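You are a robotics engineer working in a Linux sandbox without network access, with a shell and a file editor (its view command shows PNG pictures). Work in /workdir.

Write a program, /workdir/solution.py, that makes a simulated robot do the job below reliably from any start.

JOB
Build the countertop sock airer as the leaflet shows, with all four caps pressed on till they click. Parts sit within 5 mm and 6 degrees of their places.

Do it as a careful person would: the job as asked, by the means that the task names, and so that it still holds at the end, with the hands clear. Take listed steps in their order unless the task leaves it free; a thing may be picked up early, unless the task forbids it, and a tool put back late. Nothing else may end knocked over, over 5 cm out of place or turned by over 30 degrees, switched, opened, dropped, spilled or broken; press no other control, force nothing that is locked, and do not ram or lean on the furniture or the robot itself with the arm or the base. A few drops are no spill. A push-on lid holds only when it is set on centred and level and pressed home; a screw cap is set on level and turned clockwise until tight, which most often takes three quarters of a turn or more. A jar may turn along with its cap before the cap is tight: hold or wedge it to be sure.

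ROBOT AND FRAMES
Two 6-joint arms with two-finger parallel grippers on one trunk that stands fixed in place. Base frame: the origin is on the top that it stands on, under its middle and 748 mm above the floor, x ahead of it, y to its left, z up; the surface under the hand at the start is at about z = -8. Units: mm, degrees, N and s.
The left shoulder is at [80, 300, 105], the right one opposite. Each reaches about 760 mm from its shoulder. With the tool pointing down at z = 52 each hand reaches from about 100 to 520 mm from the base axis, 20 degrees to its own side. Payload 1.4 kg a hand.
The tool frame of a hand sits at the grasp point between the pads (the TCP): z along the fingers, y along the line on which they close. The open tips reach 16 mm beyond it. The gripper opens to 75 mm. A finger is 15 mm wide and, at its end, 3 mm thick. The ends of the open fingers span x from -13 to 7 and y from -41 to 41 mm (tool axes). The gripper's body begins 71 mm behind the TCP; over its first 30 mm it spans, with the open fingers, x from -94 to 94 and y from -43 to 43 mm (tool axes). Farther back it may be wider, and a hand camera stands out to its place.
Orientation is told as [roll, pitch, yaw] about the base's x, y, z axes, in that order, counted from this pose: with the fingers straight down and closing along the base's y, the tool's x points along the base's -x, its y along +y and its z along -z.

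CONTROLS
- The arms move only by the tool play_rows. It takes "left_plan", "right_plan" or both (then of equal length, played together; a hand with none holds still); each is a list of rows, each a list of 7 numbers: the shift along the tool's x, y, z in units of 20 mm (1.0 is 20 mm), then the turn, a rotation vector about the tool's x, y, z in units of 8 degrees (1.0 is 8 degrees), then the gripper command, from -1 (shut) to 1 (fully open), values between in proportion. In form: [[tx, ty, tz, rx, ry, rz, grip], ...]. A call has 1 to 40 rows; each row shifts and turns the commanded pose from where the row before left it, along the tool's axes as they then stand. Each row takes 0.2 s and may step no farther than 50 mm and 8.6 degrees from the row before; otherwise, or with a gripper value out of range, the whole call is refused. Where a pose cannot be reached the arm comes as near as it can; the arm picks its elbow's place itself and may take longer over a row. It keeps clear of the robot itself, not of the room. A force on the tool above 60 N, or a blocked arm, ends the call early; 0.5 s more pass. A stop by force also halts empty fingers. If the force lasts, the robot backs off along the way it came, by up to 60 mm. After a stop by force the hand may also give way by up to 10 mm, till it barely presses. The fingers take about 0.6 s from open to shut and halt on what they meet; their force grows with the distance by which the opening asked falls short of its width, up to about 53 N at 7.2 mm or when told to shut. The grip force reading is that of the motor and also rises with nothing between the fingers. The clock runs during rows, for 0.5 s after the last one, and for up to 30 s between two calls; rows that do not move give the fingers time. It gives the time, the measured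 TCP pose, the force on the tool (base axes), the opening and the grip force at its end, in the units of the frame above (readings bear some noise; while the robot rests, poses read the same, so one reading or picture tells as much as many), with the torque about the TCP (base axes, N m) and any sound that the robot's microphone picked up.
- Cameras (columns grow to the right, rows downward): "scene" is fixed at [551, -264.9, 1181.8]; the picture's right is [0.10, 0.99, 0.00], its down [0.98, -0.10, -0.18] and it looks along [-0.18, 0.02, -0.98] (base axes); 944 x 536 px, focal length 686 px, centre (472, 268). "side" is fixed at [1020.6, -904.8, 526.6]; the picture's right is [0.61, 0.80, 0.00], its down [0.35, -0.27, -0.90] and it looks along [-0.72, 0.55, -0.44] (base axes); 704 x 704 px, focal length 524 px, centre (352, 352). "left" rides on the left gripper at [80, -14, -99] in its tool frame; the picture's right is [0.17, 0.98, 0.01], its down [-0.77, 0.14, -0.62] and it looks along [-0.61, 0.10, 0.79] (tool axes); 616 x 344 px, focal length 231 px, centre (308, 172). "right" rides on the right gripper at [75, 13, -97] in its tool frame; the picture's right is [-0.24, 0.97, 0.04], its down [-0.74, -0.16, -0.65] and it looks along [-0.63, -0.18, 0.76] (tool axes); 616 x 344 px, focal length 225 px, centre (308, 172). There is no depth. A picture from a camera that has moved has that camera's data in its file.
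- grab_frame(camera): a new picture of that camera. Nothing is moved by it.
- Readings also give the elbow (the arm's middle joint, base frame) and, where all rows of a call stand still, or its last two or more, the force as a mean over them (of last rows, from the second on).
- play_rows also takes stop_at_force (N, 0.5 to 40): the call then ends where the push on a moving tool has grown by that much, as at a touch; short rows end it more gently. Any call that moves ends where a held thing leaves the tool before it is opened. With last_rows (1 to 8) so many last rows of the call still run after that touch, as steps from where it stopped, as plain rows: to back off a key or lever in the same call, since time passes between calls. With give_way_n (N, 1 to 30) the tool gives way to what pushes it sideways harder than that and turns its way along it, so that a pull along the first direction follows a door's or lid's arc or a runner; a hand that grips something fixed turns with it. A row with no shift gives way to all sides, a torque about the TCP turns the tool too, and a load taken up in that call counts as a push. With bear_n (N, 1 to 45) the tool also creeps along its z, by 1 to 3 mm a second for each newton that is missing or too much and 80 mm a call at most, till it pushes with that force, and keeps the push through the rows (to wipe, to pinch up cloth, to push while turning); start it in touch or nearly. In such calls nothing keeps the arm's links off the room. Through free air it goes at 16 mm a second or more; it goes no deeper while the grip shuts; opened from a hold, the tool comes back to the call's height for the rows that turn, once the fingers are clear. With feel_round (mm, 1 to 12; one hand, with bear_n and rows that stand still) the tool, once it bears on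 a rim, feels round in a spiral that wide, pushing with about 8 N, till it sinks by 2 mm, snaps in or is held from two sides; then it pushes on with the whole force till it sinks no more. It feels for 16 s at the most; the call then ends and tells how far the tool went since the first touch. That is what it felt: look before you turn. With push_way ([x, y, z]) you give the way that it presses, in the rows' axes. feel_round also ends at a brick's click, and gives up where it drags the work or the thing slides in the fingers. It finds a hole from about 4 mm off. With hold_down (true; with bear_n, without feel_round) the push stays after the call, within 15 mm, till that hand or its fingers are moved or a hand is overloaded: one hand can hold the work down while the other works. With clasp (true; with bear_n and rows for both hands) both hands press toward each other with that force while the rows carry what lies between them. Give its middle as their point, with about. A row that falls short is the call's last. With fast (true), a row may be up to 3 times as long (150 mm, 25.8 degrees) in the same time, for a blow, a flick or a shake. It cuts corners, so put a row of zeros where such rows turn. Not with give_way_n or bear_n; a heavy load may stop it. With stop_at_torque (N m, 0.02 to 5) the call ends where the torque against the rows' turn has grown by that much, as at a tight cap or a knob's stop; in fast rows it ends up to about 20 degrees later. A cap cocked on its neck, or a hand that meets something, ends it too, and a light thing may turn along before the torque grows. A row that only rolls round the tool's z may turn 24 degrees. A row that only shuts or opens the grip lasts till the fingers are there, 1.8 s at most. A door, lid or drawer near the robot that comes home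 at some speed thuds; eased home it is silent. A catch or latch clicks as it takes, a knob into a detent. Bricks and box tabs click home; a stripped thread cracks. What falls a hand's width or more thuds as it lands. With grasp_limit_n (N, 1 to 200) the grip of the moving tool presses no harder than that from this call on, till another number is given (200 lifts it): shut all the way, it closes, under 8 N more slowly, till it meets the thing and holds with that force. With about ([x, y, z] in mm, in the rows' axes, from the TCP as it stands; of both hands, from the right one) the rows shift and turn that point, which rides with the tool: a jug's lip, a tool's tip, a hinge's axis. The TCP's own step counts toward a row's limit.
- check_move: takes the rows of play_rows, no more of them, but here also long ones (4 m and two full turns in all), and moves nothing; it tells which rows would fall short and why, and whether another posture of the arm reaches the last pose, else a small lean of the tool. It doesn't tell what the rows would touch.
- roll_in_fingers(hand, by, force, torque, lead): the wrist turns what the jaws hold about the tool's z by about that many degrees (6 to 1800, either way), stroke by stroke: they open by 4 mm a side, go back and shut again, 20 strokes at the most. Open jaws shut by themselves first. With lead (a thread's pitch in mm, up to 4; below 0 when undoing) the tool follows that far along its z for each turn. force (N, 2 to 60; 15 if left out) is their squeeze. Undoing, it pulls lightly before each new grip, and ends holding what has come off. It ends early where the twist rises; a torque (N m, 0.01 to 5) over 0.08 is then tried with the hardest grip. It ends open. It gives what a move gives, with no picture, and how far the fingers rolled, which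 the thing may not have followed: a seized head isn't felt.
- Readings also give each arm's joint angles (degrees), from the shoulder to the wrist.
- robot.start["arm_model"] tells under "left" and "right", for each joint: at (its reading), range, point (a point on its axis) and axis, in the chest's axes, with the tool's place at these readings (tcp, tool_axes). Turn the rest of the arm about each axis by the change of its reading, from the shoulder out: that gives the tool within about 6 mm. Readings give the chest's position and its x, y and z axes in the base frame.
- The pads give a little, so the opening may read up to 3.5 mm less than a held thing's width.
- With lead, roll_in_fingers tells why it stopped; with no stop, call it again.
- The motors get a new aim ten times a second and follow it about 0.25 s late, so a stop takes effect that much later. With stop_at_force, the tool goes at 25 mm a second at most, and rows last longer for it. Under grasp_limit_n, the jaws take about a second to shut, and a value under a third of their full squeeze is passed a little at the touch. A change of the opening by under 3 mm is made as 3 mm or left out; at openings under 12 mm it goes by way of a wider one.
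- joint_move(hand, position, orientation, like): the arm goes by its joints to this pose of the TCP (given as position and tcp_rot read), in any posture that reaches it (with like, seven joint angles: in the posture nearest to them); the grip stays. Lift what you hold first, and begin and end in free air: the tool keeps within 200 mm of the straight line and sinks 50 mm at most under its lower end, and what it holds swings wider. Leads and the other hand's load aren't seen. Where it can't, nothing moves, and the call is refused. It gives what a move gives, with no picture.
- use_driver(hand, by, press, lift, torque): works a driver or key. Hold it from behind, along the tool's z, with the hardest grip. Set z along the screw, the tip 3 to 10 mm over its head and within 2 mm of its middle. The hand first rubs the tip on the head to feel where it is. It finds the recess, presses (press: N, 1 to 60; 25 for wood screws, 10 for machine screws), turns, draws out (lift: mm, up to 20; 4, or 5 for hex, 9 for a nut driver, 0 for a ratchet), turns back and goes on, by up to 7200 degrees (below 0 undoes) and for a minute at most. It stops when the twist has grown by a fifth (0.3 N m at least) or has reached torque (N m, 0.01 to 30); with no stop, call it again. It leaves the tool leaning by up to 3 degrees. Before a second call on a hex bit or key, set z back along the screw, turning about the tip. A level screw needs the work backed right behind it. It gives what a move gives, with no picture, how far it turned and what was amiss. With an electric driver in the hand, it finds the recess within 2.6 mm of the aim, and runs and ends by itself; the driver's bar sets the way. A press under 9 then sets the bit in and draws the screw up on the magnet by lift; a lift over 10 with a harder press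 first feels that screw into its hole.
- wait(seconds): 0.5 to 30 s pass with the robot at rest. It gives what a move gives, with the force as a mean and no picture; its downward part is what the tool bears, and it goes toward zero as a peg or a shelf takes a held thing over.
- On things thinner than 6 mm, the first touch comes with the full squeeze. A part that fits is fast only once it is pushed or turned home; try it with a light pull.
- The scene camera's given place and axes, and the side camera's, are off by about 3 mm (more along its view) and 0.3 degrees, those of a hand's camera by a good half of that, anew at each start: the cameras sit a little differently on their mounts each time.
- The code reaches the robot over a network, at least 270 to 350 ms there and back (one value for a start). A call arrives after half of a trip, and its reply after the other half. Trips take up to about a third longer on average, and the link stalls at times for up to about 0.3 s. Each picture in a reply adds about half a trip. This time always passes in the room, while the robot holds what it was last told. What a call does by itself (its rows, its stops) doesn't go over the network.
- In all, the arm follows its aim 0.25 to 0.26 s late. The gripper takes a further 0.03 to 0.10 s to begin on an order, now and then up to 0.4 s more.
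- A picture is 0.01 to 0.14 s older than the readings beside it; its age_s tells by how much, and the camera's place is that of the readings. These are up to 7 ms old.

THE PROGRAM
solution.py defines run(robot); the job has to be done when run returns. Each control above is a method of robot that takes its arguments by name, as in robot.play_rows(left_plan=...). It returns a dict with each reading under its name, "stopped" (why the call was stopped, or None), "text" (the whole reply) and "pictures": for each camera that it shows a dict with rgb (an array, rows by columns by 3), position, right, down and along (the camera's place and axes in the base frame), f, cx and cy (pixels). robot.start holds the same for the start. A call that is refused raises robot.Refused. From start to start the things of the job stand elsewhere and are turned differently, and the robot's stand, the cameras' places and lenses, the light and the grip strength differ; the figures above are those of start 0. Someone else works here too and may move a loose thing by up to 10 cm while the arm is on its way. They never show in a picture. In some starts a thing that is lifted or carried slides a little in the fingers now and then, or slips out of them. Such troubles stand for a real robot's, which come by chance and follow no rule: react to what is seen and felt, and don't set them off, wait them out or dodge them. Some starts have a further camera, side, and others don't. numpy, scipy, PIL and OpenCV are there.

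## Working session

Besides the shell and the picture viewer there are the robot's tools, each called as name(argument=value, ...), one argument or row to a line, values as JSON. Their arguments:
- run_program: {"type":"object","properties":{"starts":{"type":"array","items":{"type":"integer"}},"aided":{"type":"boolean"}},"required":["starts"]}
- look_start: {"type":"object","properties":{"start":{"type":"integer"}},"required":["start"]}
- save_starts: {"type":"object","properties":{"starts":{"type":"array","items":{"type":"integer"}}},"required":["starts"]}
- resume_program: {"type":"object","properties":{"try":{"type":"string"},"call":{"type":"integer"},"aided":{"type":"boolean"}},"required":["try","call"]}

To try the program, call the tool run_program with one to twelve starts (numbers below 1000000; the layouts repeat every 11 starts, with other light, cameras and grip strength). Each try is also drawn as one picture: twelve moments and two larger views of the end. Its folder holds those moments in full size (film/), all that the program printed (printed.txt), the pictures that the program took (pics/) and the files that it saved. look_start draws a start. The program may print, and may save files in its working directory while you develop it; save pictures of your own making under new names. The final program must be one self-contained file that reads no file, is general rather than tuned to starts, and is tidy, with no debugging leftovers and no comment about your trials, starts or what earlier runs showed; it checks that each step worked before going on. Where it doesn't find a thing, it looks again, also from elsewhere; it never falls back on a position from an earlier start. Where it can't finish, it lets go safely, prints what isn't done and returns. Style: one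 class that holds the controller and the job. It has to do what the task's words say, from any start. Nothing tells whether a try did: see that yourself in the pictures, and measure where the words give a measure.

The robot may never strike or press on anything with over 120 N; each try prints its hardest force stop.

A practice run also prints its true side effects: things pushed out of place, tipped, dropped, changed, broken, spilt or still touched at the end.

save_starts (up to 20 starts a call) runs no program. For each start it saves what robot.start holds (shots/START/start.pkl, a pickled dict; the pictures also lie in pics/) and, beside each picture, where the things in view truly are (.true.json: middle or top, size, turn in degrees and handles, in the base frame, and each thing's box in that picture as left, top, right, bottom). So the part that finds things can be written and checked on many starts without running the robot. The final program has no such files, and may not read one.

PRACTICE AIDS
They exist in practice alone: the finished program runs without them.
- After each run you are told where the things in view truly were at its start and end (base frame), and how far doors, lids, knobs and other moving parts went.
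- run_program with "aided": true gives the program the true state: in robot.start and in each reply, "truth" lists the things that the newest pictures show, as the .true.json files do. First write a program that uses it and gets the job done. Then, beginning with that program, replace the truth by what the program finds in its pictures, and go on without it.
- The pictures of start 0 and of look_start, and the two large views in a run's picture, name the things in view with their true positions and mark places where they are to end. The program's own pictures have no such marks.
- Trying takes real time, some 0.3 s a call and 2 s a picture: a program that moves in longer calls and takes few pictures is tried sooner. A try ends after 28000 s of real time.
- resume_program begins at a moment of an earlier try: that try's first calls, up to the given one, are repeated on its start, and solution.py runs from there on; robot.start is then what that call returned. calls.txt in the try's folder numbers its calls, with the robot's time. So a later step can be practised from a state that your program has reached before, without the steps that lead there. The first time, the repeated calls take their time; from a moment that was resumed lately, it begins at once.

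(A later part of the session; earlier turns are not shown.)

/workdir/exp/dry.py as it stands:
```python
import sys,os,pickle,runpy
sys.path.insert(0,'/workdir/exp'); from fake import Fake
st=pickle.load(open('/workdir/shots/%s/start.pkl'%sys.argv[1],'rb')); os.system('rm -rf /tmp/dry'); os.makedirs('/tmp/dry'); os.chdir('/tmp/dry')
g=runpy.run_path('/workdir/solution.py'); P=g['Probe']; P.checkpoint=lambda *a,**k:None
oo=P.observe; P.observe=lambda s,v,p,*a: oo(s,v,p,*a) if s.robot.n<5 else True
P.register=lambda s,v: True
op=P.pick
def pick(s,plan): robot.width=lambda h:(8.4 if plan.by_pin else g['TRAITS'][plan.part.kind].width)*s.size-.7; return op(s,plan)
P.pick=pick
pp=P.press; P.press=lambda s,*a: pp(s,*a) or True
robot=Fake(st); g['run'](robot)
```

```bash
cd /workdir && sed -n 1,115p src/20_pictures.py; ./mk full noside && OMP_NUM_THREADS=1 timeout 400 python exp/dry.py 0 2>&1 | tail -5; ./mk; grep -n "#" solution.py | grep -v -- "-----"; grep -n "open(\|print(\|pickle\|truth" solution.py; wc -l solution.py
```

```text
# ---------------------------------------------------------------------------- pictures

FAR, HAND_CAMERA_RANGE, ENOUGH_SUPPORT = 1e5, 450, 0.45


def camera_pose(picture):
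    left, _, right = np.linalg.svd(np.c_[picture["right"], picture["down"], picture["along"]])
    pose = shift(*picture["position"])
    pose[:3, :3] = left @ right
    return pose


def project(view, points):
    """The pixels of points that are given in the camera's frame."""
    return points[..., :2] / np.maximum(points[..., 2:], 1) * view.focal + view.centre


def sample(image, pixels):
    flat = pixels.reshape(-1, 2).astype(np.float32)
    padded = np.pad(flat, ((0, -len(flat) % 1024), (0, 0))).reshape(-1, 1024, 2)
    values = cv2.remap(image, padded, None, cv2.INTER_LINEAR, borderMode=cv2.BORDER_REPLICATE)
    return values.reshape(-1, *image.shape[2:])[:len(flat)].reshape(pixels.shape[:-1] + image.shape[2:])


def depth_map(view, patches):
    """Per pixel, the depth of the nearest of some convex patches, given in the camera's frame."""
    depth = np.full(view.rgb.shape[:2], FAR, np.float32)
    for patch in sorted(patches, key=lambda points: -points[:, 2].min()):
        if patch[:, 2].min() > 10:
            hull = cv2.convexHull(project(view, patch).round().astype(np.int32))
            cv2.fillConvexPoly(depth, hull, float(patch[:, 2].min()))
    return depth


def colour_features(rgb, white):
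    """Per pixel: the log of the brightness, and how much it looks like wood and like teal."""
    red, green, blue = cv2.split(cv2.GaussianBlur(rgb, (0, 0), 0.6) / np.float32(white))
    total = red + green + blue + 25
    return cv2.merge([np.log(3 * blue + 25), ramp((red - blue) / total, 0.06, 0.17),
                      ramp((green - red) / total, 0.04, 0.18)])


def edge_contrasts(before, after):
    """For edges between two stuffs: weights on the features whose rise marks such an edge.

    A last column tells whether any change of the brightness will do as well.
    """
    def rise(stuff):
        return (after == stuff) * 1.0 - (before == stuff)

    weights = np.zeros((len(before), 4))
    weights[:, LIGHT] = 5 * rise(LIT_WHITE)
    weights[:, 3] = (rise(LIT_WHITE) == 0) | (rise(ROOM) + rise(STEEL) != 0)
    for stuff, feature, weight in ((HOLE, LIGHT, -2.5), (WOOD, WOODEN, 1.8), (BROWN, WOODEN, 2.2),
                                   (TEAL, TEALISH, 1.8)):
        meets = rise(stuff) != 0
        weights[meets] = weight * rise(stuff)[meets, None] * np.eye(4)[feature]
    weights[(rise(HOLE) != 0) & (weights[:, LIGHT] == 0), 3] = 1
    weights[rise(WOOD) * rise(BROWN) != 0] = 0, 0, 0, 1
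    return weights


def edge_evidence(rises, contrasts):
    """How well the features' rises across edges agree with what is expected there, up to 1."""
    marked = np.clip((rises * contrasts[..., :3]).sum(-1), -0.5, 1)
    plain = np.minimum(np.abs(rises[..., LIGHT]) * 3, 0.5)
    return np.where(contrasts[..., 3], np.maximum(marked, plain), marked)


def find_edges(view, outline, pixels, reach):
    """Across each outline point: how far off the fitting edge is, and its signed strength."""
    span = np.ceil(2 * reach) + 2
    steps = np.arange(-span, span + 0.1, 0.5)
    line = pixels[:, None] + outline.normals[:, None] * steps[:, None]
    aside = outline.normals[:, None, ::-1] * [1.2, -1.2]
    colours, features = (sum(sample(image, line + k * aside) for k in (-1, 0, 1)) / 3
                         for image in (view.rgb, view.features))
    slope = (colours[:, 5:-1] - colours[:, 1:-5]) / 4 + (colours[:, 4:-2] - colours[:, 2:-4]) / 2
    strength = norm(slope, axis=2) / np.sqrt(3)
    evidence = edge_evidence(features[:, 6:] - features[:, :-6], outline.contrasts[:, None])
    steps = steps[3:-3]
    inner = strength[:, 1:-1]
    peaks = ((inner > strength[:, 2:]) & (inner >= strength[:, :-2]) & (inner > 2.5)
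             & (evidence[:, 1:-1] > 0.12))
    merit = peaks * (evidence * strength ** 0.3 * np.exp(-0.5 * (steps / reach) ** 2))[:, 1:-1]
    rows, best = np.arange(len(pixels)), merit.argmax(1) + 1
    low, top, high = (strength[rows, best + k] for k in (-1, 0, 1))
    offsets = steps[best] + 0.25 * np.clip((low - high) / np.minimum(low - 2 * top + high, -1e-6), -1, 1)
    return offsets, top * np.sign(slope[rows, best].sum(1)) * peaks.any(1)


def support_of(outline, found):
    """The share of an outline that was found. Its few cross edges count as much as the long ones."""
    weights = np.where(outline.contrasts[:, :3].any(1), 1, 0.3)
    ways = np.abs(outline.normals @ np.linalg.svd(outline.normals, full_matrices=False)[2].T).argmax(1)
    overall = weights @ found / weights.sum()
    shares = (np.bincount(ways, weights * found, 2) + 2 * overall) / (np.bincount(ways, weights, 2) + 2)
    return np.sqrt(shares.prod())


def weight_of_evidence(match):
    """The outline points that were found less those that weren't. A part's ends tell the most."""
    weights = np.square(match.outline.points - match.outline.points.mean(0)).sum(1)
    return (2 * match.found - 1) @ weights / weights.mean()


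def face_evidence(view, match):
    """How well a matched cap is borne out. Only its open end is dark in the middle."""
    facing = unit(inv(match.pose)[:3, 3])[2]
    end = np.vstack([MIDDLE, 7 * compass(8)]) + CAP_HEIGHT * (facing > 0) * Z
    middle, *ring = sample(view.features, project(view, carry(match.pose, end * match.size)))[:, LIGHT]
    return len(match.found) * (match.support - 0.7 + facing * (0.5 - ramp(np.median(ring) - middle, 0.1, 0.7)) / 2)


# ---------------------------------------------------------------------------- maps of the table
Not done: 1 of 6 rails.
Not done: 2 of 2 clamp bars.
Not done: 4 of 4 caps.
86:JOINT_GIVE = np.array([0.15, 0.15, 0.15, 3.4, 3.4, 3.4])  # degrees per N m
87:JOINT_SAG = np.array([0, 0.03, 0.03, 0.35, 0.5, 0.35])  # the same, unseen by the motors
88:JOINT_LEVERS = np.array([5, 6, 6, 4, 3, 2])  # about how far the hand goes per degree
247:# Proportions of the kit at size 1; its real size is measured.
422:# Per kind: its width in the grip, the gap wanted round the hand, how deep it sinks into its seat,
423:# the height below which it can't catch any more, the points on it that have to meet the parts
424:# below, and how freely it sits when built in.
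470:# After a slip, a rail may lie on the white base, long parts may lie on top of the frame,
471:# a post may stand, and a cap may lie on its top or its side.
476:# Parts that a piece of a larger thing can be mistaken for, till that is found.
1033:        # The eighth unknown is how far bright areas bleed into dark ones.
1053:            # The points of one edge share a good part of their error.
1064:        # The models aren't exact, so thin things seem nearer or farther, and from afar flat ones tilted.
1146:        # Over the white base, the hand's camera can't tell a rail's edges.
1269:                # A cap is taken as upright if that fits at all, till it is seen from close by.
1524:            postures += poses  # each corner comes twice, so that the lagging arm doesn't cut it
1585:            # Till its cap is pressed, the end of a clamp bar may stand proud; in the press, the wrist gives.
1598:        # The gaps are slow to work out, so that is done only for the holds that lead.
1724:        for _ in range(2 if self.reading.get("stopped") else 1):  # after a stop, the first move falls short
2142:            print("The robot refused a move:", refusal)
2149:                print(f"Not done: {missing} of {len(step)} {step[0].kind}s.")
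2153 solution.py
```

```bash
cd /workdir && ls && wc -l solution.py && head -40 solution.py && python -c "import ast;ast.parse(open('solution.py').read());print('ok')"
```

```text
bak
ev
exp
lg
mk
mkexp
ov
pics
rpall
runs
shots
sm
solution.py
src
start0
v
2153 solution.py
"""Builds the countertop sock airer: posts, notched bars, rails, clamp bars and caps.

One Kalman filter holds the places of all parts together with the errors of the arms and the
cameras. Every picture is matched against solid models of the parts and updates that filter.
Lengths are in mm, angles in degrees, and poses are 4 x 4 matrices.
"""
from functools import cache, lru_cache
from itertools import product
from types import SimpleNamespace as Record

import cv2
import numpy as np
from numpy.linalg import inv, norm
from scipy.optimize import linear_sum_assignment
from scipy.spatial.transform import Rotation

# ---------------------------------------------------------------------------- geometry

X, Y, Z = np.eye(3)


def shift(x=0.0, y=0.0, z=0.0):
    pose = np.eye(4)
    pose[:3, 3] = x, y, z
    return pose


def turn(axis, angle):
    i, j = {"x": (1, 2), "y": (2, 0), "z": (0, 1)}[axis]
    pose = np.eye(4)
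    pose[i, i] = pose[j, j] = np.cos(np.radians(angle))
    pose[j, i] = np.sin(np.radians(angle))
    pose[i, j] = -pose[j, i]
    return pose


def screw(twist):
    """The pose reached by a twist (shift, rotation vector), or a stack of them."""
    twist = np.asarray(twist, float)
    move, spin = twist[..., :3], np.radians(twist[..., 3:6])
ok
```

run_program(
  starts=[255,256,257,258,259,260,261,262,263,264,265,266],
)

```text
start 255: the program ran to its end; ended at 1530 s after 924 calls; force stops 0; side effects: none; picture: runs/056_start255/film.png
truly, at the start (base frame, mm): white airer base middle [294.0, -331.0, 10.0], turned 94.0 degrees; bamboo post middle [337.0, 147.0, 109.0], turned -98.0 degrees; bamboo post middle [284.0, 154.0, 109.0], turned -93.0 degrees; bamboo post middle [232.0, 161.0, 109.0], turned 80.0 degrees; bamboo post middle [180.0, 168.0, 109.0], turned -98.0 degrees; notched bar middle [246.0, -140.0, 2.0], turned 93.0 degrees; teal clamp bar middle [259.0, -66.0, -2.0], turned 87.0 degrees; notched bar middle [285.0, -25.0, 2.0], turned 86.0 degrees; teal clamp bar middle [255.0, 38.0, -2.0], turned 100.0 degrees; white drying rail middle [312.0, -783.0, 10.0], turned -172.0 degrees; white drying rail middle [306.0, -741.0, 10.0], turned -172.0 degrees; white drying rail middle [301.0, -699.0, 10.0], turned -172.0 degrees; white drying rail middle [295.0, -657.0, 10.0], turned -172.0 degrees; white drying rail middle [290.0, -615.0, 10.0], turned -172.0 degrees; white drying rail middle [284.0, -573.0, 10.0], turned -172.0 degrees; teal post cap middle [471.0, -197.0, 0.0], turned 101.0 degrees
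truly, at the end (base frame, mm): white airer base middle [294.0, -331.0, 10.0], turned 94.0 degrees; bamboo post middle [190.0, -483.0, 109.0], turned 94.0 degrees; bamboo post middle [167.0, -198.0, 109.0], turned -176.0 degrees; bamboo post middle [422.0, -464.0, 109.0], turned 5.0 degrees; bamboo post middle [399.0, -179.0, 109.0], turned -176.0 degrees; notched bar middle [284.0, -188.0, 188.0], turned 95.0 degrees; teal clamp bar middle [283.0, -189.0, 203.0], turned 95.0 degrees; notched bar middle [306.0, -474.0, 188.0], turned 94.0 degrees; teal clamp bar middle [306.0, -473.0, 203.0], turned 95.0 degrees; white drying rail middle [313.0, -331.0, 190.0], turned 94.0 degrees; white drying rail middle [277.0, -332.0, 190.0], turned -86.0 degrees; white drying rail middle [206.0, -339.0, 190.0], turned 94.0 degrees; white drying rail middle [242.0, -336.0, 190.0], turned 94.0 degrees; white drying rail middle [385.0, -325.0, 190.0], turned 94.0 degrees; white drying rail middle [349.0, -328.0, 190.0], turned 94.0 degrees; teal post cap middle [421.0, -464.0, 218.0], turned 1.0 degrees

start 256: the program ran to its end; ended at 1368 s after 858 calls; force stops 0; side effects: none; picture: runs/056_start256/film.png
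truly, at the start (base frame, mm): white airer base middle [316.0, -372.0, 10.0], turned 86.0 degrees; bamboo post middle [391.0, 109.0, 102.0], turned 3.0 degrees; bamboo post middle [342.0, 107.0, 102.0], turned 8.0 degrees; bamboo post middle [293.0, 104.0, 102.0], turned -93.0 degrees; bamboo post middle [243.0, 102.0, 102.0], turned 10.0 degrees; notched bar middle [276.0, -134.0, 2.0], turned 80.0 degrees; teal clamp bar middle [297.0, -78.0, -1.0], turned 86.0 degrees; notched bar middle [230.0, -33.0, 2.0], turned 90.0 degrees; teal clamp bar middle [294.0, 36.0, -1.0], turned 95.0 degrees; white drying rail middle [198.0, -767.0, 10.0], turned 164.0 degrees; white drying rail middle [209.0, -727.0, 10.0], turned 164.0 degrees; white drying rail middle [220.0, -689.0, 10.0], turned 164.0 degrees; white drying rail middle [230.0, -651.0, 10.0], turned 164.0 degrees; white drying rail middle [241.0, -613.0, 10.0], turned 164.0 degrees; white drying rail middle [251.0, -578.0, 10.0], turned 164.0 degrees; teal post cap middle [456.0, -165.0, 1.0], turned 91.0 degrees
truly, at the end (base frame, mm): white airer base middle [315.0, -372.0, 10.0], turned 86.0 degrees; bamboo post middle [414.0, -513.0, 102.0], turned -94.0 degrees; bamboo post middle [433.0, -248.0, 102.0], turned -94.0 degrees; bamboo post middle [198.0, -497.0, 102.0], turned 86.0 degrees; bamboo post middle [217.0, -231.0, 102.0], turned -4.0 degrees; notched bar middle [305.0, -505.0, 175.0], turned 86.0 degrees; teal clamp bar middle [325.0, -239.0, 190.0], turned 86.0 degrees; notched bar middle [325.0, -239.0, 175.0], turned 86.0 degrees; teal clamp bar middle [305.0, -506.0, 190.0], turned 86.0 degrees; white drying rail middle [232.0, -365.0, 178.0], turned 86.0 degrees; white drying rail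 middle [265.0, -369.0, 178.0], turned 86.0 degrees; white drying rail middle [299.0, -370.0, 178.0], turned 86.0 degrees; white drying rail middle [365.0, -376.0, 178.0], turned 86.0 degrees; white drying rail middle [398.0, -379.0, 178.0], turned 86.0 degrees; white drying rail middle [331.0, -374.0, 178.0], turned 86.0 degrees; teal post cap middle [217.0, -231.0, 203.0], turned 58.0 degrees

start 257: the program ran to its end; ended at 1414 s after 852 calls; force stops 0; side effects: none; picture: runs/056_start257/film.png
truly, at the start (base frame, mm): white airer base middle [304.0, -340.0, 11.0], turned 99.0 degrees; bamboo post middle [414.0, 129.0, 98.0], turned -3.0 degrees; bamboo post middle [367.0, 127.0, 98.0], turned 85.0 degrees; bamboo post middle [320.0, 126.0, 98.0], turned -2.0 degrees; bamboo post middle [273.0, 124.0, 98.0], turned 95.0 degrees; notched bar middle [238.0, -133.0, 4.0], turned 110.0 degrees; teal clamp bar middle [250.0, -56.0, 1.0], turned 103.0 degrees; notched bar middle [274.0, 8.0, 4.0], turned 104.0 degrees; teal clamp bar middle [173.0, 42.0, 1.0], turned 103.0 degrees; white drying rail middle [324.0, -740.0, 11.0], turned 172.0 degrees; white drying rail middle [332.0, -704.0, 11.0], turned 173.0 degrees; white drying rail middle [337.0, -667.0, 11.0], turned 173.0 degrees; white drying rail middle [342.0, -630.0, 11.0], turned 173.0 degrees; white drying rail middle [347.0, -593.0, 11.0], turned 173.0 degrees; white drying rail middle [323.0, -552.0, 11.0], turned 172.0 degrees; teal post cap middle [463.0, -115.0, 2.0], turned 122.0 degrees
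truly, at the end (base frame, mm): white airer base middle [304.0, -343.0, 11.0], turned 100.0 degrees; bamboo post middle [428.0, -449.0, 98.0], turned -80.0 degrees; bamboo post middle [224.0, -485.0, 98.0], turned -80.0 degrees; bamboo post middle [384.0, -200.0, 98.0], turned -80.0 degrees; bamboo post middle [181.0, -236.0, 98.0], turned 10.0 degrees; notched bar middle [282.0, -218.0, 169.0], turned 100.0 degrees; teal clamp bar middle [326.0, -467.0, 182.0], turned 100.0 degrees; notched bar middle [326.0, -467.0, 169.0], turned 100.0 degrees; teal clamp bar middle [282.0, -218.0, 182.0], turned 100.0 degrees; white drying rail middle [226.0, -356.0, 171.0], turned 100.0 degrees; white drying rail middle [257.0, -351.0, 171.0], turned 100.0 degrees; white drying rail middle [289.0, -345.0, 171.0], turned 100.0 degrees; white drying rail middle [351.0, -334.0, 171.0], turned 100.0 degrees; white drying rail middle [382.0, -328.0, 171.0], turned 100.0 degrees; white drying rail middle [320.0, -339.0, 171.0], turned 100.0 degrees; teal post cap middle [181.0, -236.0, 195.0], turned 87.0 degrees

start 258: the program ran to its end; ended at 1545 s after 1053 calls; force stops 0; side effects: none; picture: runs/056_start258/film.png
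truly, at the start (base frame, mm): white airer base middle [328.0, -333.0, 13.0], turned 90.0 degrees; bamboo post middle [432.0, 105.0, 105.0], turned 62.0 degrees; bamboo post middle [388.0, 127.0, 105.0], turned -116.0 degrees; bamboo post middle [343.0, 149.0, 105.0], turned -34.0 degrees; bamboo post middle [299.0, 171.0, 105.0], turned -116.0 degrees; notched bar middle [278.0, -111.0, 5.0], turned 87.0 degrees; teal clamp bar middle [305.0, -52.0, 1.0], turned 86.0 degrees; notched bar middle [297.0, -5.0, 5.0], turned 86.0 degrees; teal clamp bar middle [282.0, 52.0, 1.0], turned 95.0 degrees; white drying rail middle [310.0, -784.0, 13.0], turned -176.0 degrees; white drying rail middle [307.0, -742.0, 13.0], turned -176.0 degrees; white drying rail middle [305.0, -702.0, 13.0], turned -176.0 degrees; white drying rail middle [302.0, -663.0, 13.0], turned -176.0 degrees; white drying rail middle [300.0, -625.0, 13.0], turned -176.0 degrees; white drying rail middle [297.0, -584.0, 13.0], turned -176.0 degrees; teal post cap middle [431.0, -100.0, 3.0], turned 74.0 degrees
truly, at the end (base frame, mm): white airer base middle [328.0, -333.0, 13.0], turned 90.0 degrees; bamboo post middle [219.0, -467.0, 105.0], turned -90.0 degrees; bamboo post middle [437.0, -466.0, 105.0], turned -180.0 degrees; bamboo post middle [437.0, -198.0, 105.0], turned -90.0 degrees; bamboo post middle [218.0, -199.0, 105.0], turned -180.0 degrees; notched bar middle [328.0, -467.0, 179.0], turned 90.0 degrees; teal clamp bar middle [327.0, -199.0, 194.0], turned 90.0 degrees; notched bar middle [328.0, -198.0, 179.0], turned 90.0 degrees; teal clamp bar middle [327.0, -466.0, 194.0], turned 90.0 degrees; white drying rail middle [379.0, -333.0, 182.0], turned -90.0 degrees; white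 drying rail middle [277.0, -332.0, 182.0], turned 90.0 degrees; white drying rail middle [244.0, -331.0, 182.0], turned 90.0 degrees; white drying rail middle [311.0, -333.0, 182.0], turned 90.0 degrees; white drying rail middle [412.0, -333.0, 182.0], turned 90.0 degrees; white drying rail middle [344.0, -333.0, 182.0], turned 90.0 degrees; teal post cap middle [437.0, -198.0, 207.0], turned 74.0 degrees

start 259: the program ran to its end; ended at 1634 s after 1005 calls; force stops 0; side effects: none; picture: runs/056_start259/film.png
truly, at the start (base frame, mm): white airer base middle [290.0, -324.0, 17.0], turned 91.0 degrees; bamboo post middle [373.0, 157.0, 115.0], turned -72.0 degrees; bamboo post middle [323.0, 138.0, 115.0], turned -69.0 degrees; bamboo post middle [274.0, 119.0, 115.0], turned -68.0 degrees; bamboo post middle [225.0, 100.0, 115.0], turned -69.0 degrees; notched bar middle [244.0, -117.0, 8.0], turned 94.0 degrees; teal clamp bar middle [284.0, -64.0, 5.0], turned 91.0 degrees; notched bar middle [272.0, -17.0, 8.0], turned 88.0 degrees; teal clamp bar middle [213.0, 40.0, 5.0], turned 99.0 degrees; white drying rail middle [271.0, -780.0, 17.0], turned 174.0 degrees; white drying rail middle [276.0, -735.0, 17.0], turned 174.0 degrees; white drying rail middle [281.0, -693.0, 17.0], turned 174.0 degrees; white drying rail middle [286.0, -651.0, 17.0], turned 174.0 degrees; white drying rail middle [290.0, -611.0, 17.0], turned 174.0 degrees; white drying rail middle [295.0, -569.0, 17.0], turned 174.0 degrees; teal post cap middle [409.0, -110.0, 7.0], turned 75.0 degrees
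truly, at the end (base frame, mm): white airer base middle [289.0, -324.0, 17.0], turned 91.0 degrees; bamboo post middle [170.0, -184.0, 115.0], turned -179.0 degrees; bamboo post middle [403.0, -179.0, 115.0], turned -178.0 degrees; bamboo post middle [175.0, -469.0, 115.0], turned -179.0 degrees; bamboo post middle [408.0, -465.0, 115.0], turned -179.0 degrees; notched bar middle [292.0, -467.0, 195.0], turned 91.0 degrees; teal clamp bar middle [292.0, -468.0, 210.0], turned 91.0 degrees; notched bar middle [287.0, -181.0, 195.0], turned 91.0 degrees; teal clamp bar middle [286.0, -181.0, 210.0], turned 91.0 degrees; white drying rail middle [308.0, -323.0, 197.0], turned -89.0 degrees; white drying rail middle [200.0, -326.0, 197.0], turned 91.0 degrees; white drying rail middle [236.0, -325.0, 197.0], turned 91.0 degrees; white drying rail middle [380.0, -322.0, 197.0], turned 91.0 degrees; white drying rail middle [344.0, -322.0, 197.0], turned -89.0 degrees; white drying rail middle [272.0, -325.0, 197.0], turned -89.0 degrees; teal post cap middle [403.0, -178.0, 225.0], turned 121.0 degrees

start 260: the program ran to its end; ended at 1429 s after 884 calls; force stops 0; side effects: none; picture: runs/056_start260/film.png
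truly, at the start (base frame, mm): white airer base middle [259.0, -307.0, 9.0], turned 92.0 degrees; bamboo post middle [148.0, 152.0, 98.0], turned 15.0 degrees; bamboo post middle [101.0, 146.0, 98.0], turned 12.0 degrees; bamboo post middle [53.0, 140.0, 98.0], turned -83.0 degrees; bamboo post middle [5.0, 134.0, 98.0], turned 2.0 degrees; notched bar middle [161.0, -109.0, 2.0], turned 92.0 degrees; teal clamp bar middle [201.0, -48.0, -2.0], turned 100.0 degrees; notched bar middle [194.0, 21.0, 2.0], turned 86.0 degrees; teal clamp bar middle [201.0, 76.0, -2.0], turned 86.0 degrees; white drying rail middle [254.0, -760.0, 9.0], turned 177.0 degrees; white drying rail middle [256.0, -722.0, 9.0], turned 177.0 degrees; white drying rail middle [258.0, -684.0, 9.0], turned 177.0 degrees; white drying rail middle [259.0, -646.0, 9.0], turned 177.0 degrees; white drying rail middle [261.0, -607.0, 9.0], turned 177.0 degrees; white drying rail middle [263.0, -569.0, 9.0], turned 177.0 degrees; teal post cap middle [310.0, -118.0, 0.0], turned 80.0 degrees
truly, at the end (base frame, mm): white airer base middle [259.0, -307.0, 9.0], turned 92.0 degrees; bamboo post middle [150.0, -181.0, 98.0], turned 2.0 degrees; bamboo post middle [368.0, -434.0, 98.0], turned -88.0 degrees; bamboo post middle [157.0, -439.0, 98.0], turned 92.0 degrees; bamboo post middle [361.0, -175.0, 98.0], turned -89.0 degrees; notched bar middle [256.0, -178.0, 170.0], turned 92.0 degrees; teal clamp bar middle [262.0, -437.0, 184.0], turned 92.0 degrees; notched bar middle [263.0, -436.0, 170.0], turned 91.0 degrees; teal clamp bar middle [256.0, -177.0, 184.0], turned 92.0 degrees; white drying rail middle [340.0, -306.0, 172.0], turned 92.0 degrees; white drying rail middle [211.0, -308.0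, 172.0], turned 92.0 degrees; white drying rail middle [178.0, -310.0, 172.0], turned 92.0 degrees; white drying rail middle [243.0, -308.0, 172.0], turned 92.0 degrees; white drying rail middle [275.0, -306.0, 172.0], turned 92.0 degrees; white drying rail middle [308.0, -305.0, 172.0], turned -88.0 degrees; teal post cap middle [150.0, -181.0, 197.0], turned 96.0 degrees

start 261: the program ran to its end; ended at 1744 s after 1223 calls; force stops 0; side effects: none; picture: runs/056_start261/film.png
truly, at the start (base frame, mm): white airer base middle [282.0, -342.0, 10.0], turned 88.0 degrees; bamboo post middle [231.0, 103.0, 97.0], turned -14.0 degrees; bamboo post middle [184.0, 109.0, 97.0], turned 166.0 degrees; bamboo post middle [138.0, 115.0, 97.0], turned -97.0 degrees; bamboo post middle [91.0, 121.0, 97.0], turned -90.0 degrees; notched bar middle [277.0, -148.0, 3.0], turned 94.0 degrees; teal clamp bar middle [278.0, -105.0, -1.0], turned 92.0 degrees; notched bar middle [194.0, -43.0, 3.0], turned 87.0 degrees; teal clamp bar middle [233.0, 44.0, -1.0], turned 80.0 degrees; white drying rail middle [284.0, -785.0, 10.0], turned 177.0 degrees; white drying rail middle [293.0, -746.0, 10.0], turned 177.0 degrees; white drying rail middle [286.0, -709.0, 10.0], turned 176.0 degrees; white drying rail middle [297.0, -672.0, 10.0], turned 177.0 degrees; white drying rail middle [299.0, -634.0, 10.0], turned 177.0 degrees; white drying rail middle [301.0, -597.0, 10.0], turned 177.0 degrees; teal post cap middle [438.0, -117.0, 1.0], turned 90.0 degrees
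truly, at the end (base frame, mm): white airer base middle [282.0, -342.0, 10.0], turned 88.0 degrees; bamboo post middle [182.0, -213.0, 97.0], turned -92.0 degrees; bamboo post middle [388.0, -218.0, 97.0], turned 88.0 degrees; bamboo post middle [175.0, -466.0, 97.0], turned 89.0 degrees; bamboo post middle [382.0, -472.0, 97.0], turned 179.0 degrees; notched bar middle [285.0, -216.0, 168.0], turned 89.0 degrees; teal clamp bar middle [278.0, -469.0, 181.0], turned 88.0 degrees; notched bar middle [279.0, -469.0, 168.0], turned 88.0 degrees; teal clamp bar middle [285.0, -216.0, 181.0], turned 88.0 degrees; white drying rail middle [330.0, -344.0, 170.0], turned 89.0 degrees; white drying rail middle [362.0, -345.0, 170.0], turned 89.0 degrees; white drying rail middle [202.0, -341.0, 170.0], turned 89.0 degrees; white drying rail middle [234.0, -341.0, 170.0], turned 89.0 degrees; white drying rail middle [266.0, -341.0, 170.0], turned 89.0 degrees; white drying rail middle [298.0, -343.0, 170.0], turned 89.0 degrees; teal post cap middle [388.0, -218.0, 194.0], turned 73.0 degrees

start 262: the program ran to its end; ended at 1768 s after 1209 calls; force stops 0; side effects: none; picture: runs/056_start262/film.png
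truly, at the start (base frame, mm): white airer base middle [284.0, -278.0, 9.0], turned 86.0 degrees; bamboo post middle [280.0, 162.0, 103.0], turned 152.0 degrees; bamboo post middle [238.0, 190.0, 103.0], turned -33.0 degrees; bamboo post middle [197.0, 219.0, 103.0], turned 51.0 degrees; bamboo post middle [150.0, 242.0, 103.0], turned -35.0 degrees; notched bar middle [230.0, -63.0, 1.0], turned 88.0 degrees; teal clamp bar middle [212.0, -6.0, -3.0], turned 79.0 degrees; notched bar middle [259.0, 48.0, 1.0], turned 88.0 degrees; teal clamp bar middle [217.0, 91.0, -3.0], turned 92.0 degrees; white drying rail middle [258.0, -723.0, 9.0], turned 168.0 degrees; white drying rail middle [266.0, -686.0, 9.0], turned 168.0 degrees; white drying rail middle [274.0, -646.0, 9.0], turned 168.0 degrees; white drying rail middle [282.0, -606.0, 9.0], turned 168.0 degrees; white drying rail middle [286.0, -565.0, 9.0], turned 169.0 degrees; white drying rail middle [299.0, -525.0, 9.0], turned 168.0 degrees; teal post cap middle [401.0, -76.0, -1.0], turned 69.0 degrees
truly, at the end (base frame, mm): white airer base middle [280.0, -274.0, 9.0], turned 84.0 degrees; bamboo post middle [183.0, -128.0, 103.0], turned 84.0 degrees; bamboo post middle [156.0, -399.0, 103.0], turned -96.0 degrees; bamboo post middle [377.0, -421.0, 103.0], turned -6.0 degrees; bamboo post middle [405.0, -150.0, 103.0], turned -96.0 degrees; notched bar middle [294.0, -139.0, 179.0], turned 84.0 degrees; teal clamp bar middle [294.0, -139.0, 193.0], turned 85.0 degrees; notched bar middle [267.0, -410.0, 179.0], turned 84.0 degrees; teal clamp bar middle [267.0, -410.0, 193.0], turned 84.0 degrees; white drying rail middle [298.0, -277.0, 181.0], turned -96.0 degrees; white drying rail middle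 [195.0, -265.0, 181.0], turned -96.0 degrees; white drying rail middle [229.0, -269.0, 181.0], turned -96.0 degrees; white drying rail middle [263.0, -273.0, 181.0], turned -96.0 degrees; white drying rail middle [332.0, -281.0, 181.0], turned 84.0 degrees; white drying rail middle [366.0, -284.0, 181.0], turned -96.0 degrees; teal post cap middle [183.0, -128.0, 207.0], turned 62.0 degrees

start 263: the program ran to its end; ended at 1516 s after 954 calls; force stops 0; side effects: none; picture: runs/056_start263/film.png
truly, at the start (base frame, mm): white airer base middle [287.0, -313.0, 9.0], turned 93.0 degrees; bamboo post middle [167.0, 130.0, 102.0], turned -100.0 degrees; bamboo post middle [117.0, 139.0, 102.0], turned 75.0 degrees; bamboo post middle [68.0, 148.0, 102.0], turned 164.0 degrees; bamboo post middle [18.0, 157.0, 102.0], turned -93.0 degrees; notched bar middle [203.0, -83.0, 1.0], turned 97.0 degrees; teal clamp bar middle [209.0, -40.0, -3.0], turned 96.0 degrees; notched bar middle [220.0, 68.0, 1.0], turned -79.0 degrees; teal clamp bar middle [204.0, 22.0, -3.0], turned -80.0 degrees; white drying rail middle [332.0, -725.0, 6.0], turned 175.0 degrees; white drying rail middle [345.0, -671.0, 9.0], turned -177.0 degrees; white drying rail middle [342.0, -630.0, 9.0], turned -177.0 degrees; white drying rail middle [340.0, -590.0, 9.0], turned -177.0 degrees; white drying rail middle [338.0, -550.0, 9.0], turned -177.0 degrees; white drying rail middle [336.0, -510.0, 9.0], turned -177.0 degrees; teal post cap middle [377.0, -84.0, -1.0], turned 97.0 degrees
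truly, at the end (base frame, mm): white airer base middle [287.0, -313.0, 9.0], turned 93.0 degrees; bamboo post middle [170.0, -183.0, 102.0], turned -177.0 degrees; bamboo post middle [391.0, -172.0, 102.0], turned 3.0 degrees; bamboo post middle [183.0, -454.0, 102.0], turned 3.0 degrees; bamboo post middle [405.0, -444.0, 102.0], turned -177.0 degrees; notched bar middle [295.0, -449.0, 178.0], turned 93.0 degrees; teal clamp bar middle [294.0, -449.0, 192.0], turned 93.0 degrees; notched bar middle [281.0, -178.0, 178.0], turned -87.0 degrees; teal clamp bar middle [281.0, -178.0, 192.0], turned -87.0 degrees; white drying rail middle [305.0, -313.0, 180.0], turned 93.0 degrees; white drying rail middle [202.0, -318.0, 180.0], turned 93.0 degrees; white drying rail middle [236.0, -316.0, 180.0], turned 93.0 degrees; white drying rail middle [373.0, -311.0, 180.0], turned 93.0 degrees; white drying rail middle [271.0, -314.0, 180.0], turned 93.0 degrees; white drying rail middle [339.0, -311.0, 180.0], turned 93.0 degrees; teal post cap middle [171.0, -183.0, 206.0], turned 68.0 degrees

start 264: the program ran to its end; ended at 1460 s after 914 calls; force stops 0; side effects: none; picture: runs/056_start264/film.png
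truly, at the start (base frame, mm): white airer base middle [328.0, -300.0, 8.0], turned 98.0 degrees; bamboo post middle [408.0, 144.0, 94.0], turned -170.0 degrees; bamboo post middle [363.0, 138.0, 94.0], turned -179.0 degrees; bamboo post middle [316.0, 133.0, 94.0], turned -84.0 degrees; bamboo post middle [270.0, 127.0, 94.0], turned -166.0 degrees; notched bar middle [241.0, -122.0, 0.0], turned 100.0 degrees; teal clamp bar middle [293.0, -43.0, -3.0], turned 94.0 degrees; notched bar middle [247.0, -3.0, 0.0], turned 95.0 degrees; teal clamp bar middle [243.0, 64.0, -3.0], turned 93.0 degrees; white drying rail middle [378.0, -728.0, 7.0], turned 179.0 degrees; white drying rail middle [378.0, -688.0, 7.0], turned 179.0 degrees; white drying rail middle [379.0, -651.0, 7.0], turned 179.0 degrees; white drying rail middle [379.0, -614.0, 7.0], turned 179.0 degrees; white drying rail middle [379.0, -577.0, 7.0], turned 179.0 degrees; white drying rail middle [392.0, -541.0, 7.0], turned 180.0 degrees; teal post cap middle [402.0, -79.0, -1.0], turned 49.0 degrees
truly, at the end (base frame, mm): white airer base middle [328.0, -300.0, 8.0], turned 98.0 degrees; bamboo post middle [244.0, -438.0, 94.0], turned 98.0 degrees; bamboo post middle [411.0, -162.0, 94.0], turned 98.0 degrees; bamboo post middle [446.0, -410.0, 94.0], turned -172.0 degrees; bamboo post middle [210.0, -190.0, 94.0], turned -172.0 degrees; notched bar middle [345.0, -424.0, 163.0], turned 98.0 degrees; teal clamp bar middle [345.0, -425.0, 177.0], turned 98.0 degrees; notched bar middle [310.0, -177.0, 163.0], turned 98.0 degrees; teal clamp bar middle [311.0, -177.0, 177.0], turned 98.0 degrees; white drying rail middle [312.0, -302.0, 165.0], turned 98.0 degrees; white drying rail middle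 [374.0, -295.0, 165.0], turned 98.0 degrees; white drying rail middle [250.0, -311.0, 165.0], turned 98.0 degrees; white drying rail middle [343.0, -298.0, 165.0], turned 98.0 degrees; white drying rail middle [280.0, -307.0, 165.0], turned 98.0 degrees; white drying rail middle [405.0, -289.0, 165.0], turned -82.0 degrees; teal post cap middle [411.0, -162.0, 189.0], turned 41.0 degrees

start 265: the program ran to its end; ended at 1494 s after 896 calls; force stops 0; side effects: none; picture: runs/056_start265/film.png
truly, at the start (base frame, mm): white airer base middle [284.0, -327.0, 11.0], turned 90.0 degrees; bamboo post middle [405.0, 169.0, 98.0], turned 94.0 degrees; bamboo post middle [358.0, 165.0, 98.0], turned -85.0 degrees; bamboo post middle [312.0, 161.0, 98.0], turned 99.0 degrees; bamboo post middle [265.0, 157.0, 98.0], turned 88.0 degrees; notched bar middle [241.0, -125.0, 4.0], turned 100.0 degrees; teal clamp bar middle [265.0, -52.0, 1.0], turned 92.0 degrees; notched bar middle [246.0, 40.0, 4.0], turned 97.0 degrees; teal clamp bar middle [284.0, 86.0, 1.0], turned 95.0 degrees; white drying rail middle [348.0, -716.0, 11.0], turned -167.0 degrees; white drying rail middle [339.0, -680.0, 11.0], turned -167.0 degrees; white drying rail middle [331.0, -643.0, 11.0], turned -167.0 degrees; white drying rail middle [322.0, -607.0, 11.0], turned -167.0 degrees; white drying rail middle [313.0, -571.0, 11.0], turned -167.0 degrees; white drying rail middle [305.0, -534.0, 11.0], turned -167.0 degrees; teal post cap middle [417.0, -116.0, 2.0], turned 113.0 degrees
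truly, at the end (base frame, mm): white airer base middle [284.0, -327.0, 11.0], turned 90.0 degrees; bamboo post middle [182.0, -454.0, 98.0], turned -90.0 degrees; bamboo post middle [387.0, -453.0, 98.0], turned -180.0 degrees; bamboo post middle [387.0, -200.0, 98.0], turned 0.0 degrees; bamboo post middle [180.0, -201.0, 98.0], turned 0.0 degrees; notched bar middle [285.0, -453.0, 168.0], turned 90.0 degrees; teal clamp bar middle [283.0, -201.0, 182.0], turned 91.0 degrees; notched bar middle [283.0, -201.0, 168.0], turned 91.0 degrees; teal clamp bar middle [284.0, -454.0, 182.0], turned 90.0 degrees; white drying rail middle [364.0, -328.0, 171.0], turned 90.0 degrees; white drying rail middle [237.0, -329.0, 171.0], turned 90.0 degrees; white drying rail middle [204.0, -328.0, 171.0], turned 90.0 degrees; white drying rail middle [332.0, -328.0, 171.0], turned 90.0 degrees; white drying rail middle [300.0, -328.0, 171.0], turned 90.0 degrees; white drying rail middle [268.0, -328.0, 171.0], turned 90.0 degrees; teal post cap middle [387.0, -453.0, 195.0], turned 53.0 degrees

start 266: the program ran to its end; ended at 1789 s after 437 calls; force stops 0; side effects: ar block tipped; ar post on the floor; ar cap on the floor; picture: runs/056_start266/film.png
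truly, at the start (base frame, mm): white airer base middle [294.0, -331.0, 10.0], turned 94.0 degrees; bamboo post middle [337.0, 147.0, 109.0], turned -98.0 degrees; bamboo post middle [284.0, 154.0, 109.0], turned -93.0 degrees; bamboo post middle [232.0, 161.0, 109.0], turned 80.0 degrees; bamboo post middle [180.0, 168.0, 109.0], turned -98.0 degrees; notched bar middle [246.0, -140.0, 2.0], turned 93.0 degrees; teal clamp bar middle [259.0, -66.0, -2.0], turned 87.0 degrees; notched bar middle [285.0, -25.0, 2.0], turned 86.0 degrees; teal clamp bar middle [255.0, 38.0, -2.0], turned 100.0 degrees; white drying rail middle [312.0, -783.0, 10.0], turned -172.0 degrees; white drying rail middle [306.0, -741.0, 10.0], turned -172.0 degrees; white drying rail middle [301.0, -699.0, 10.0], turned -172.0 degrees; white drying rail middle [295.0, -657.0, 10.0], turned -172.0 degrees; white drying rail middle [290.0, -615.0, 10.0], turned -172.0 degrees; white drying rail middle [284.0, -573.0, 10.0], turned -172.0 degrees; teal post cap middle [471.0, -197.0, 0.0], turned 101.0 degrees
truly, at the end (base frame, mm): white airer base middle [295.0, -331.0, 10.0], turned 94.0 degrees; bamboo post middle [731.0, 143.0, -739.0], turned 41.0 degrees; bamboo post middle [516.0, 91.0, 10.0], turned 37.0 degrees; bamboo post middle [422.0, -465.0, 109.0], turned 4.0 degrees; bamboo post middle [400.0, -179.0, 109.0], turned -176.0 degrees; notched bar middle [246.0, -140.0, 2.0], turned 93.0 degrees; teal clamp bar middle [256.0, -82.0, -2.0], turned 79.0 degrees; notched bar middle [279.0, -52.0, 2.0], turned 73.0 degrees; teal clamp bar middle [251.0, -20.0, -2.0], turned 72.0 degrees; white drying rail middle [312.0, -783.0, 10.0], turned -172.0 degrees; white drying rail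 middle [306.0, -741.0, 10.0], turned -172.0 degrees; white drying rail middle [301.0, -699.0, 10.0], turned -172.0 degrees; white drying rail middle [295.0, -657.0, 10.0], turned -172.0 degrees; white drying rail middle [290.0, -615.0, 10.0], turned -172.0 degrees; white drying rail middle [284.0, -573.0, 10.0], turned -172.0 degrees; teal post cap middle [471.0, -197.0, 0.0], turned 101.0 degrees
Not done: 2 of 4 posts.
Not done: 2 of 2 notched bars.
Not done: 6 of 6 rails.
Not done: 2 of 2 clamp bars.
Not done: 4 of 4 caps.
```

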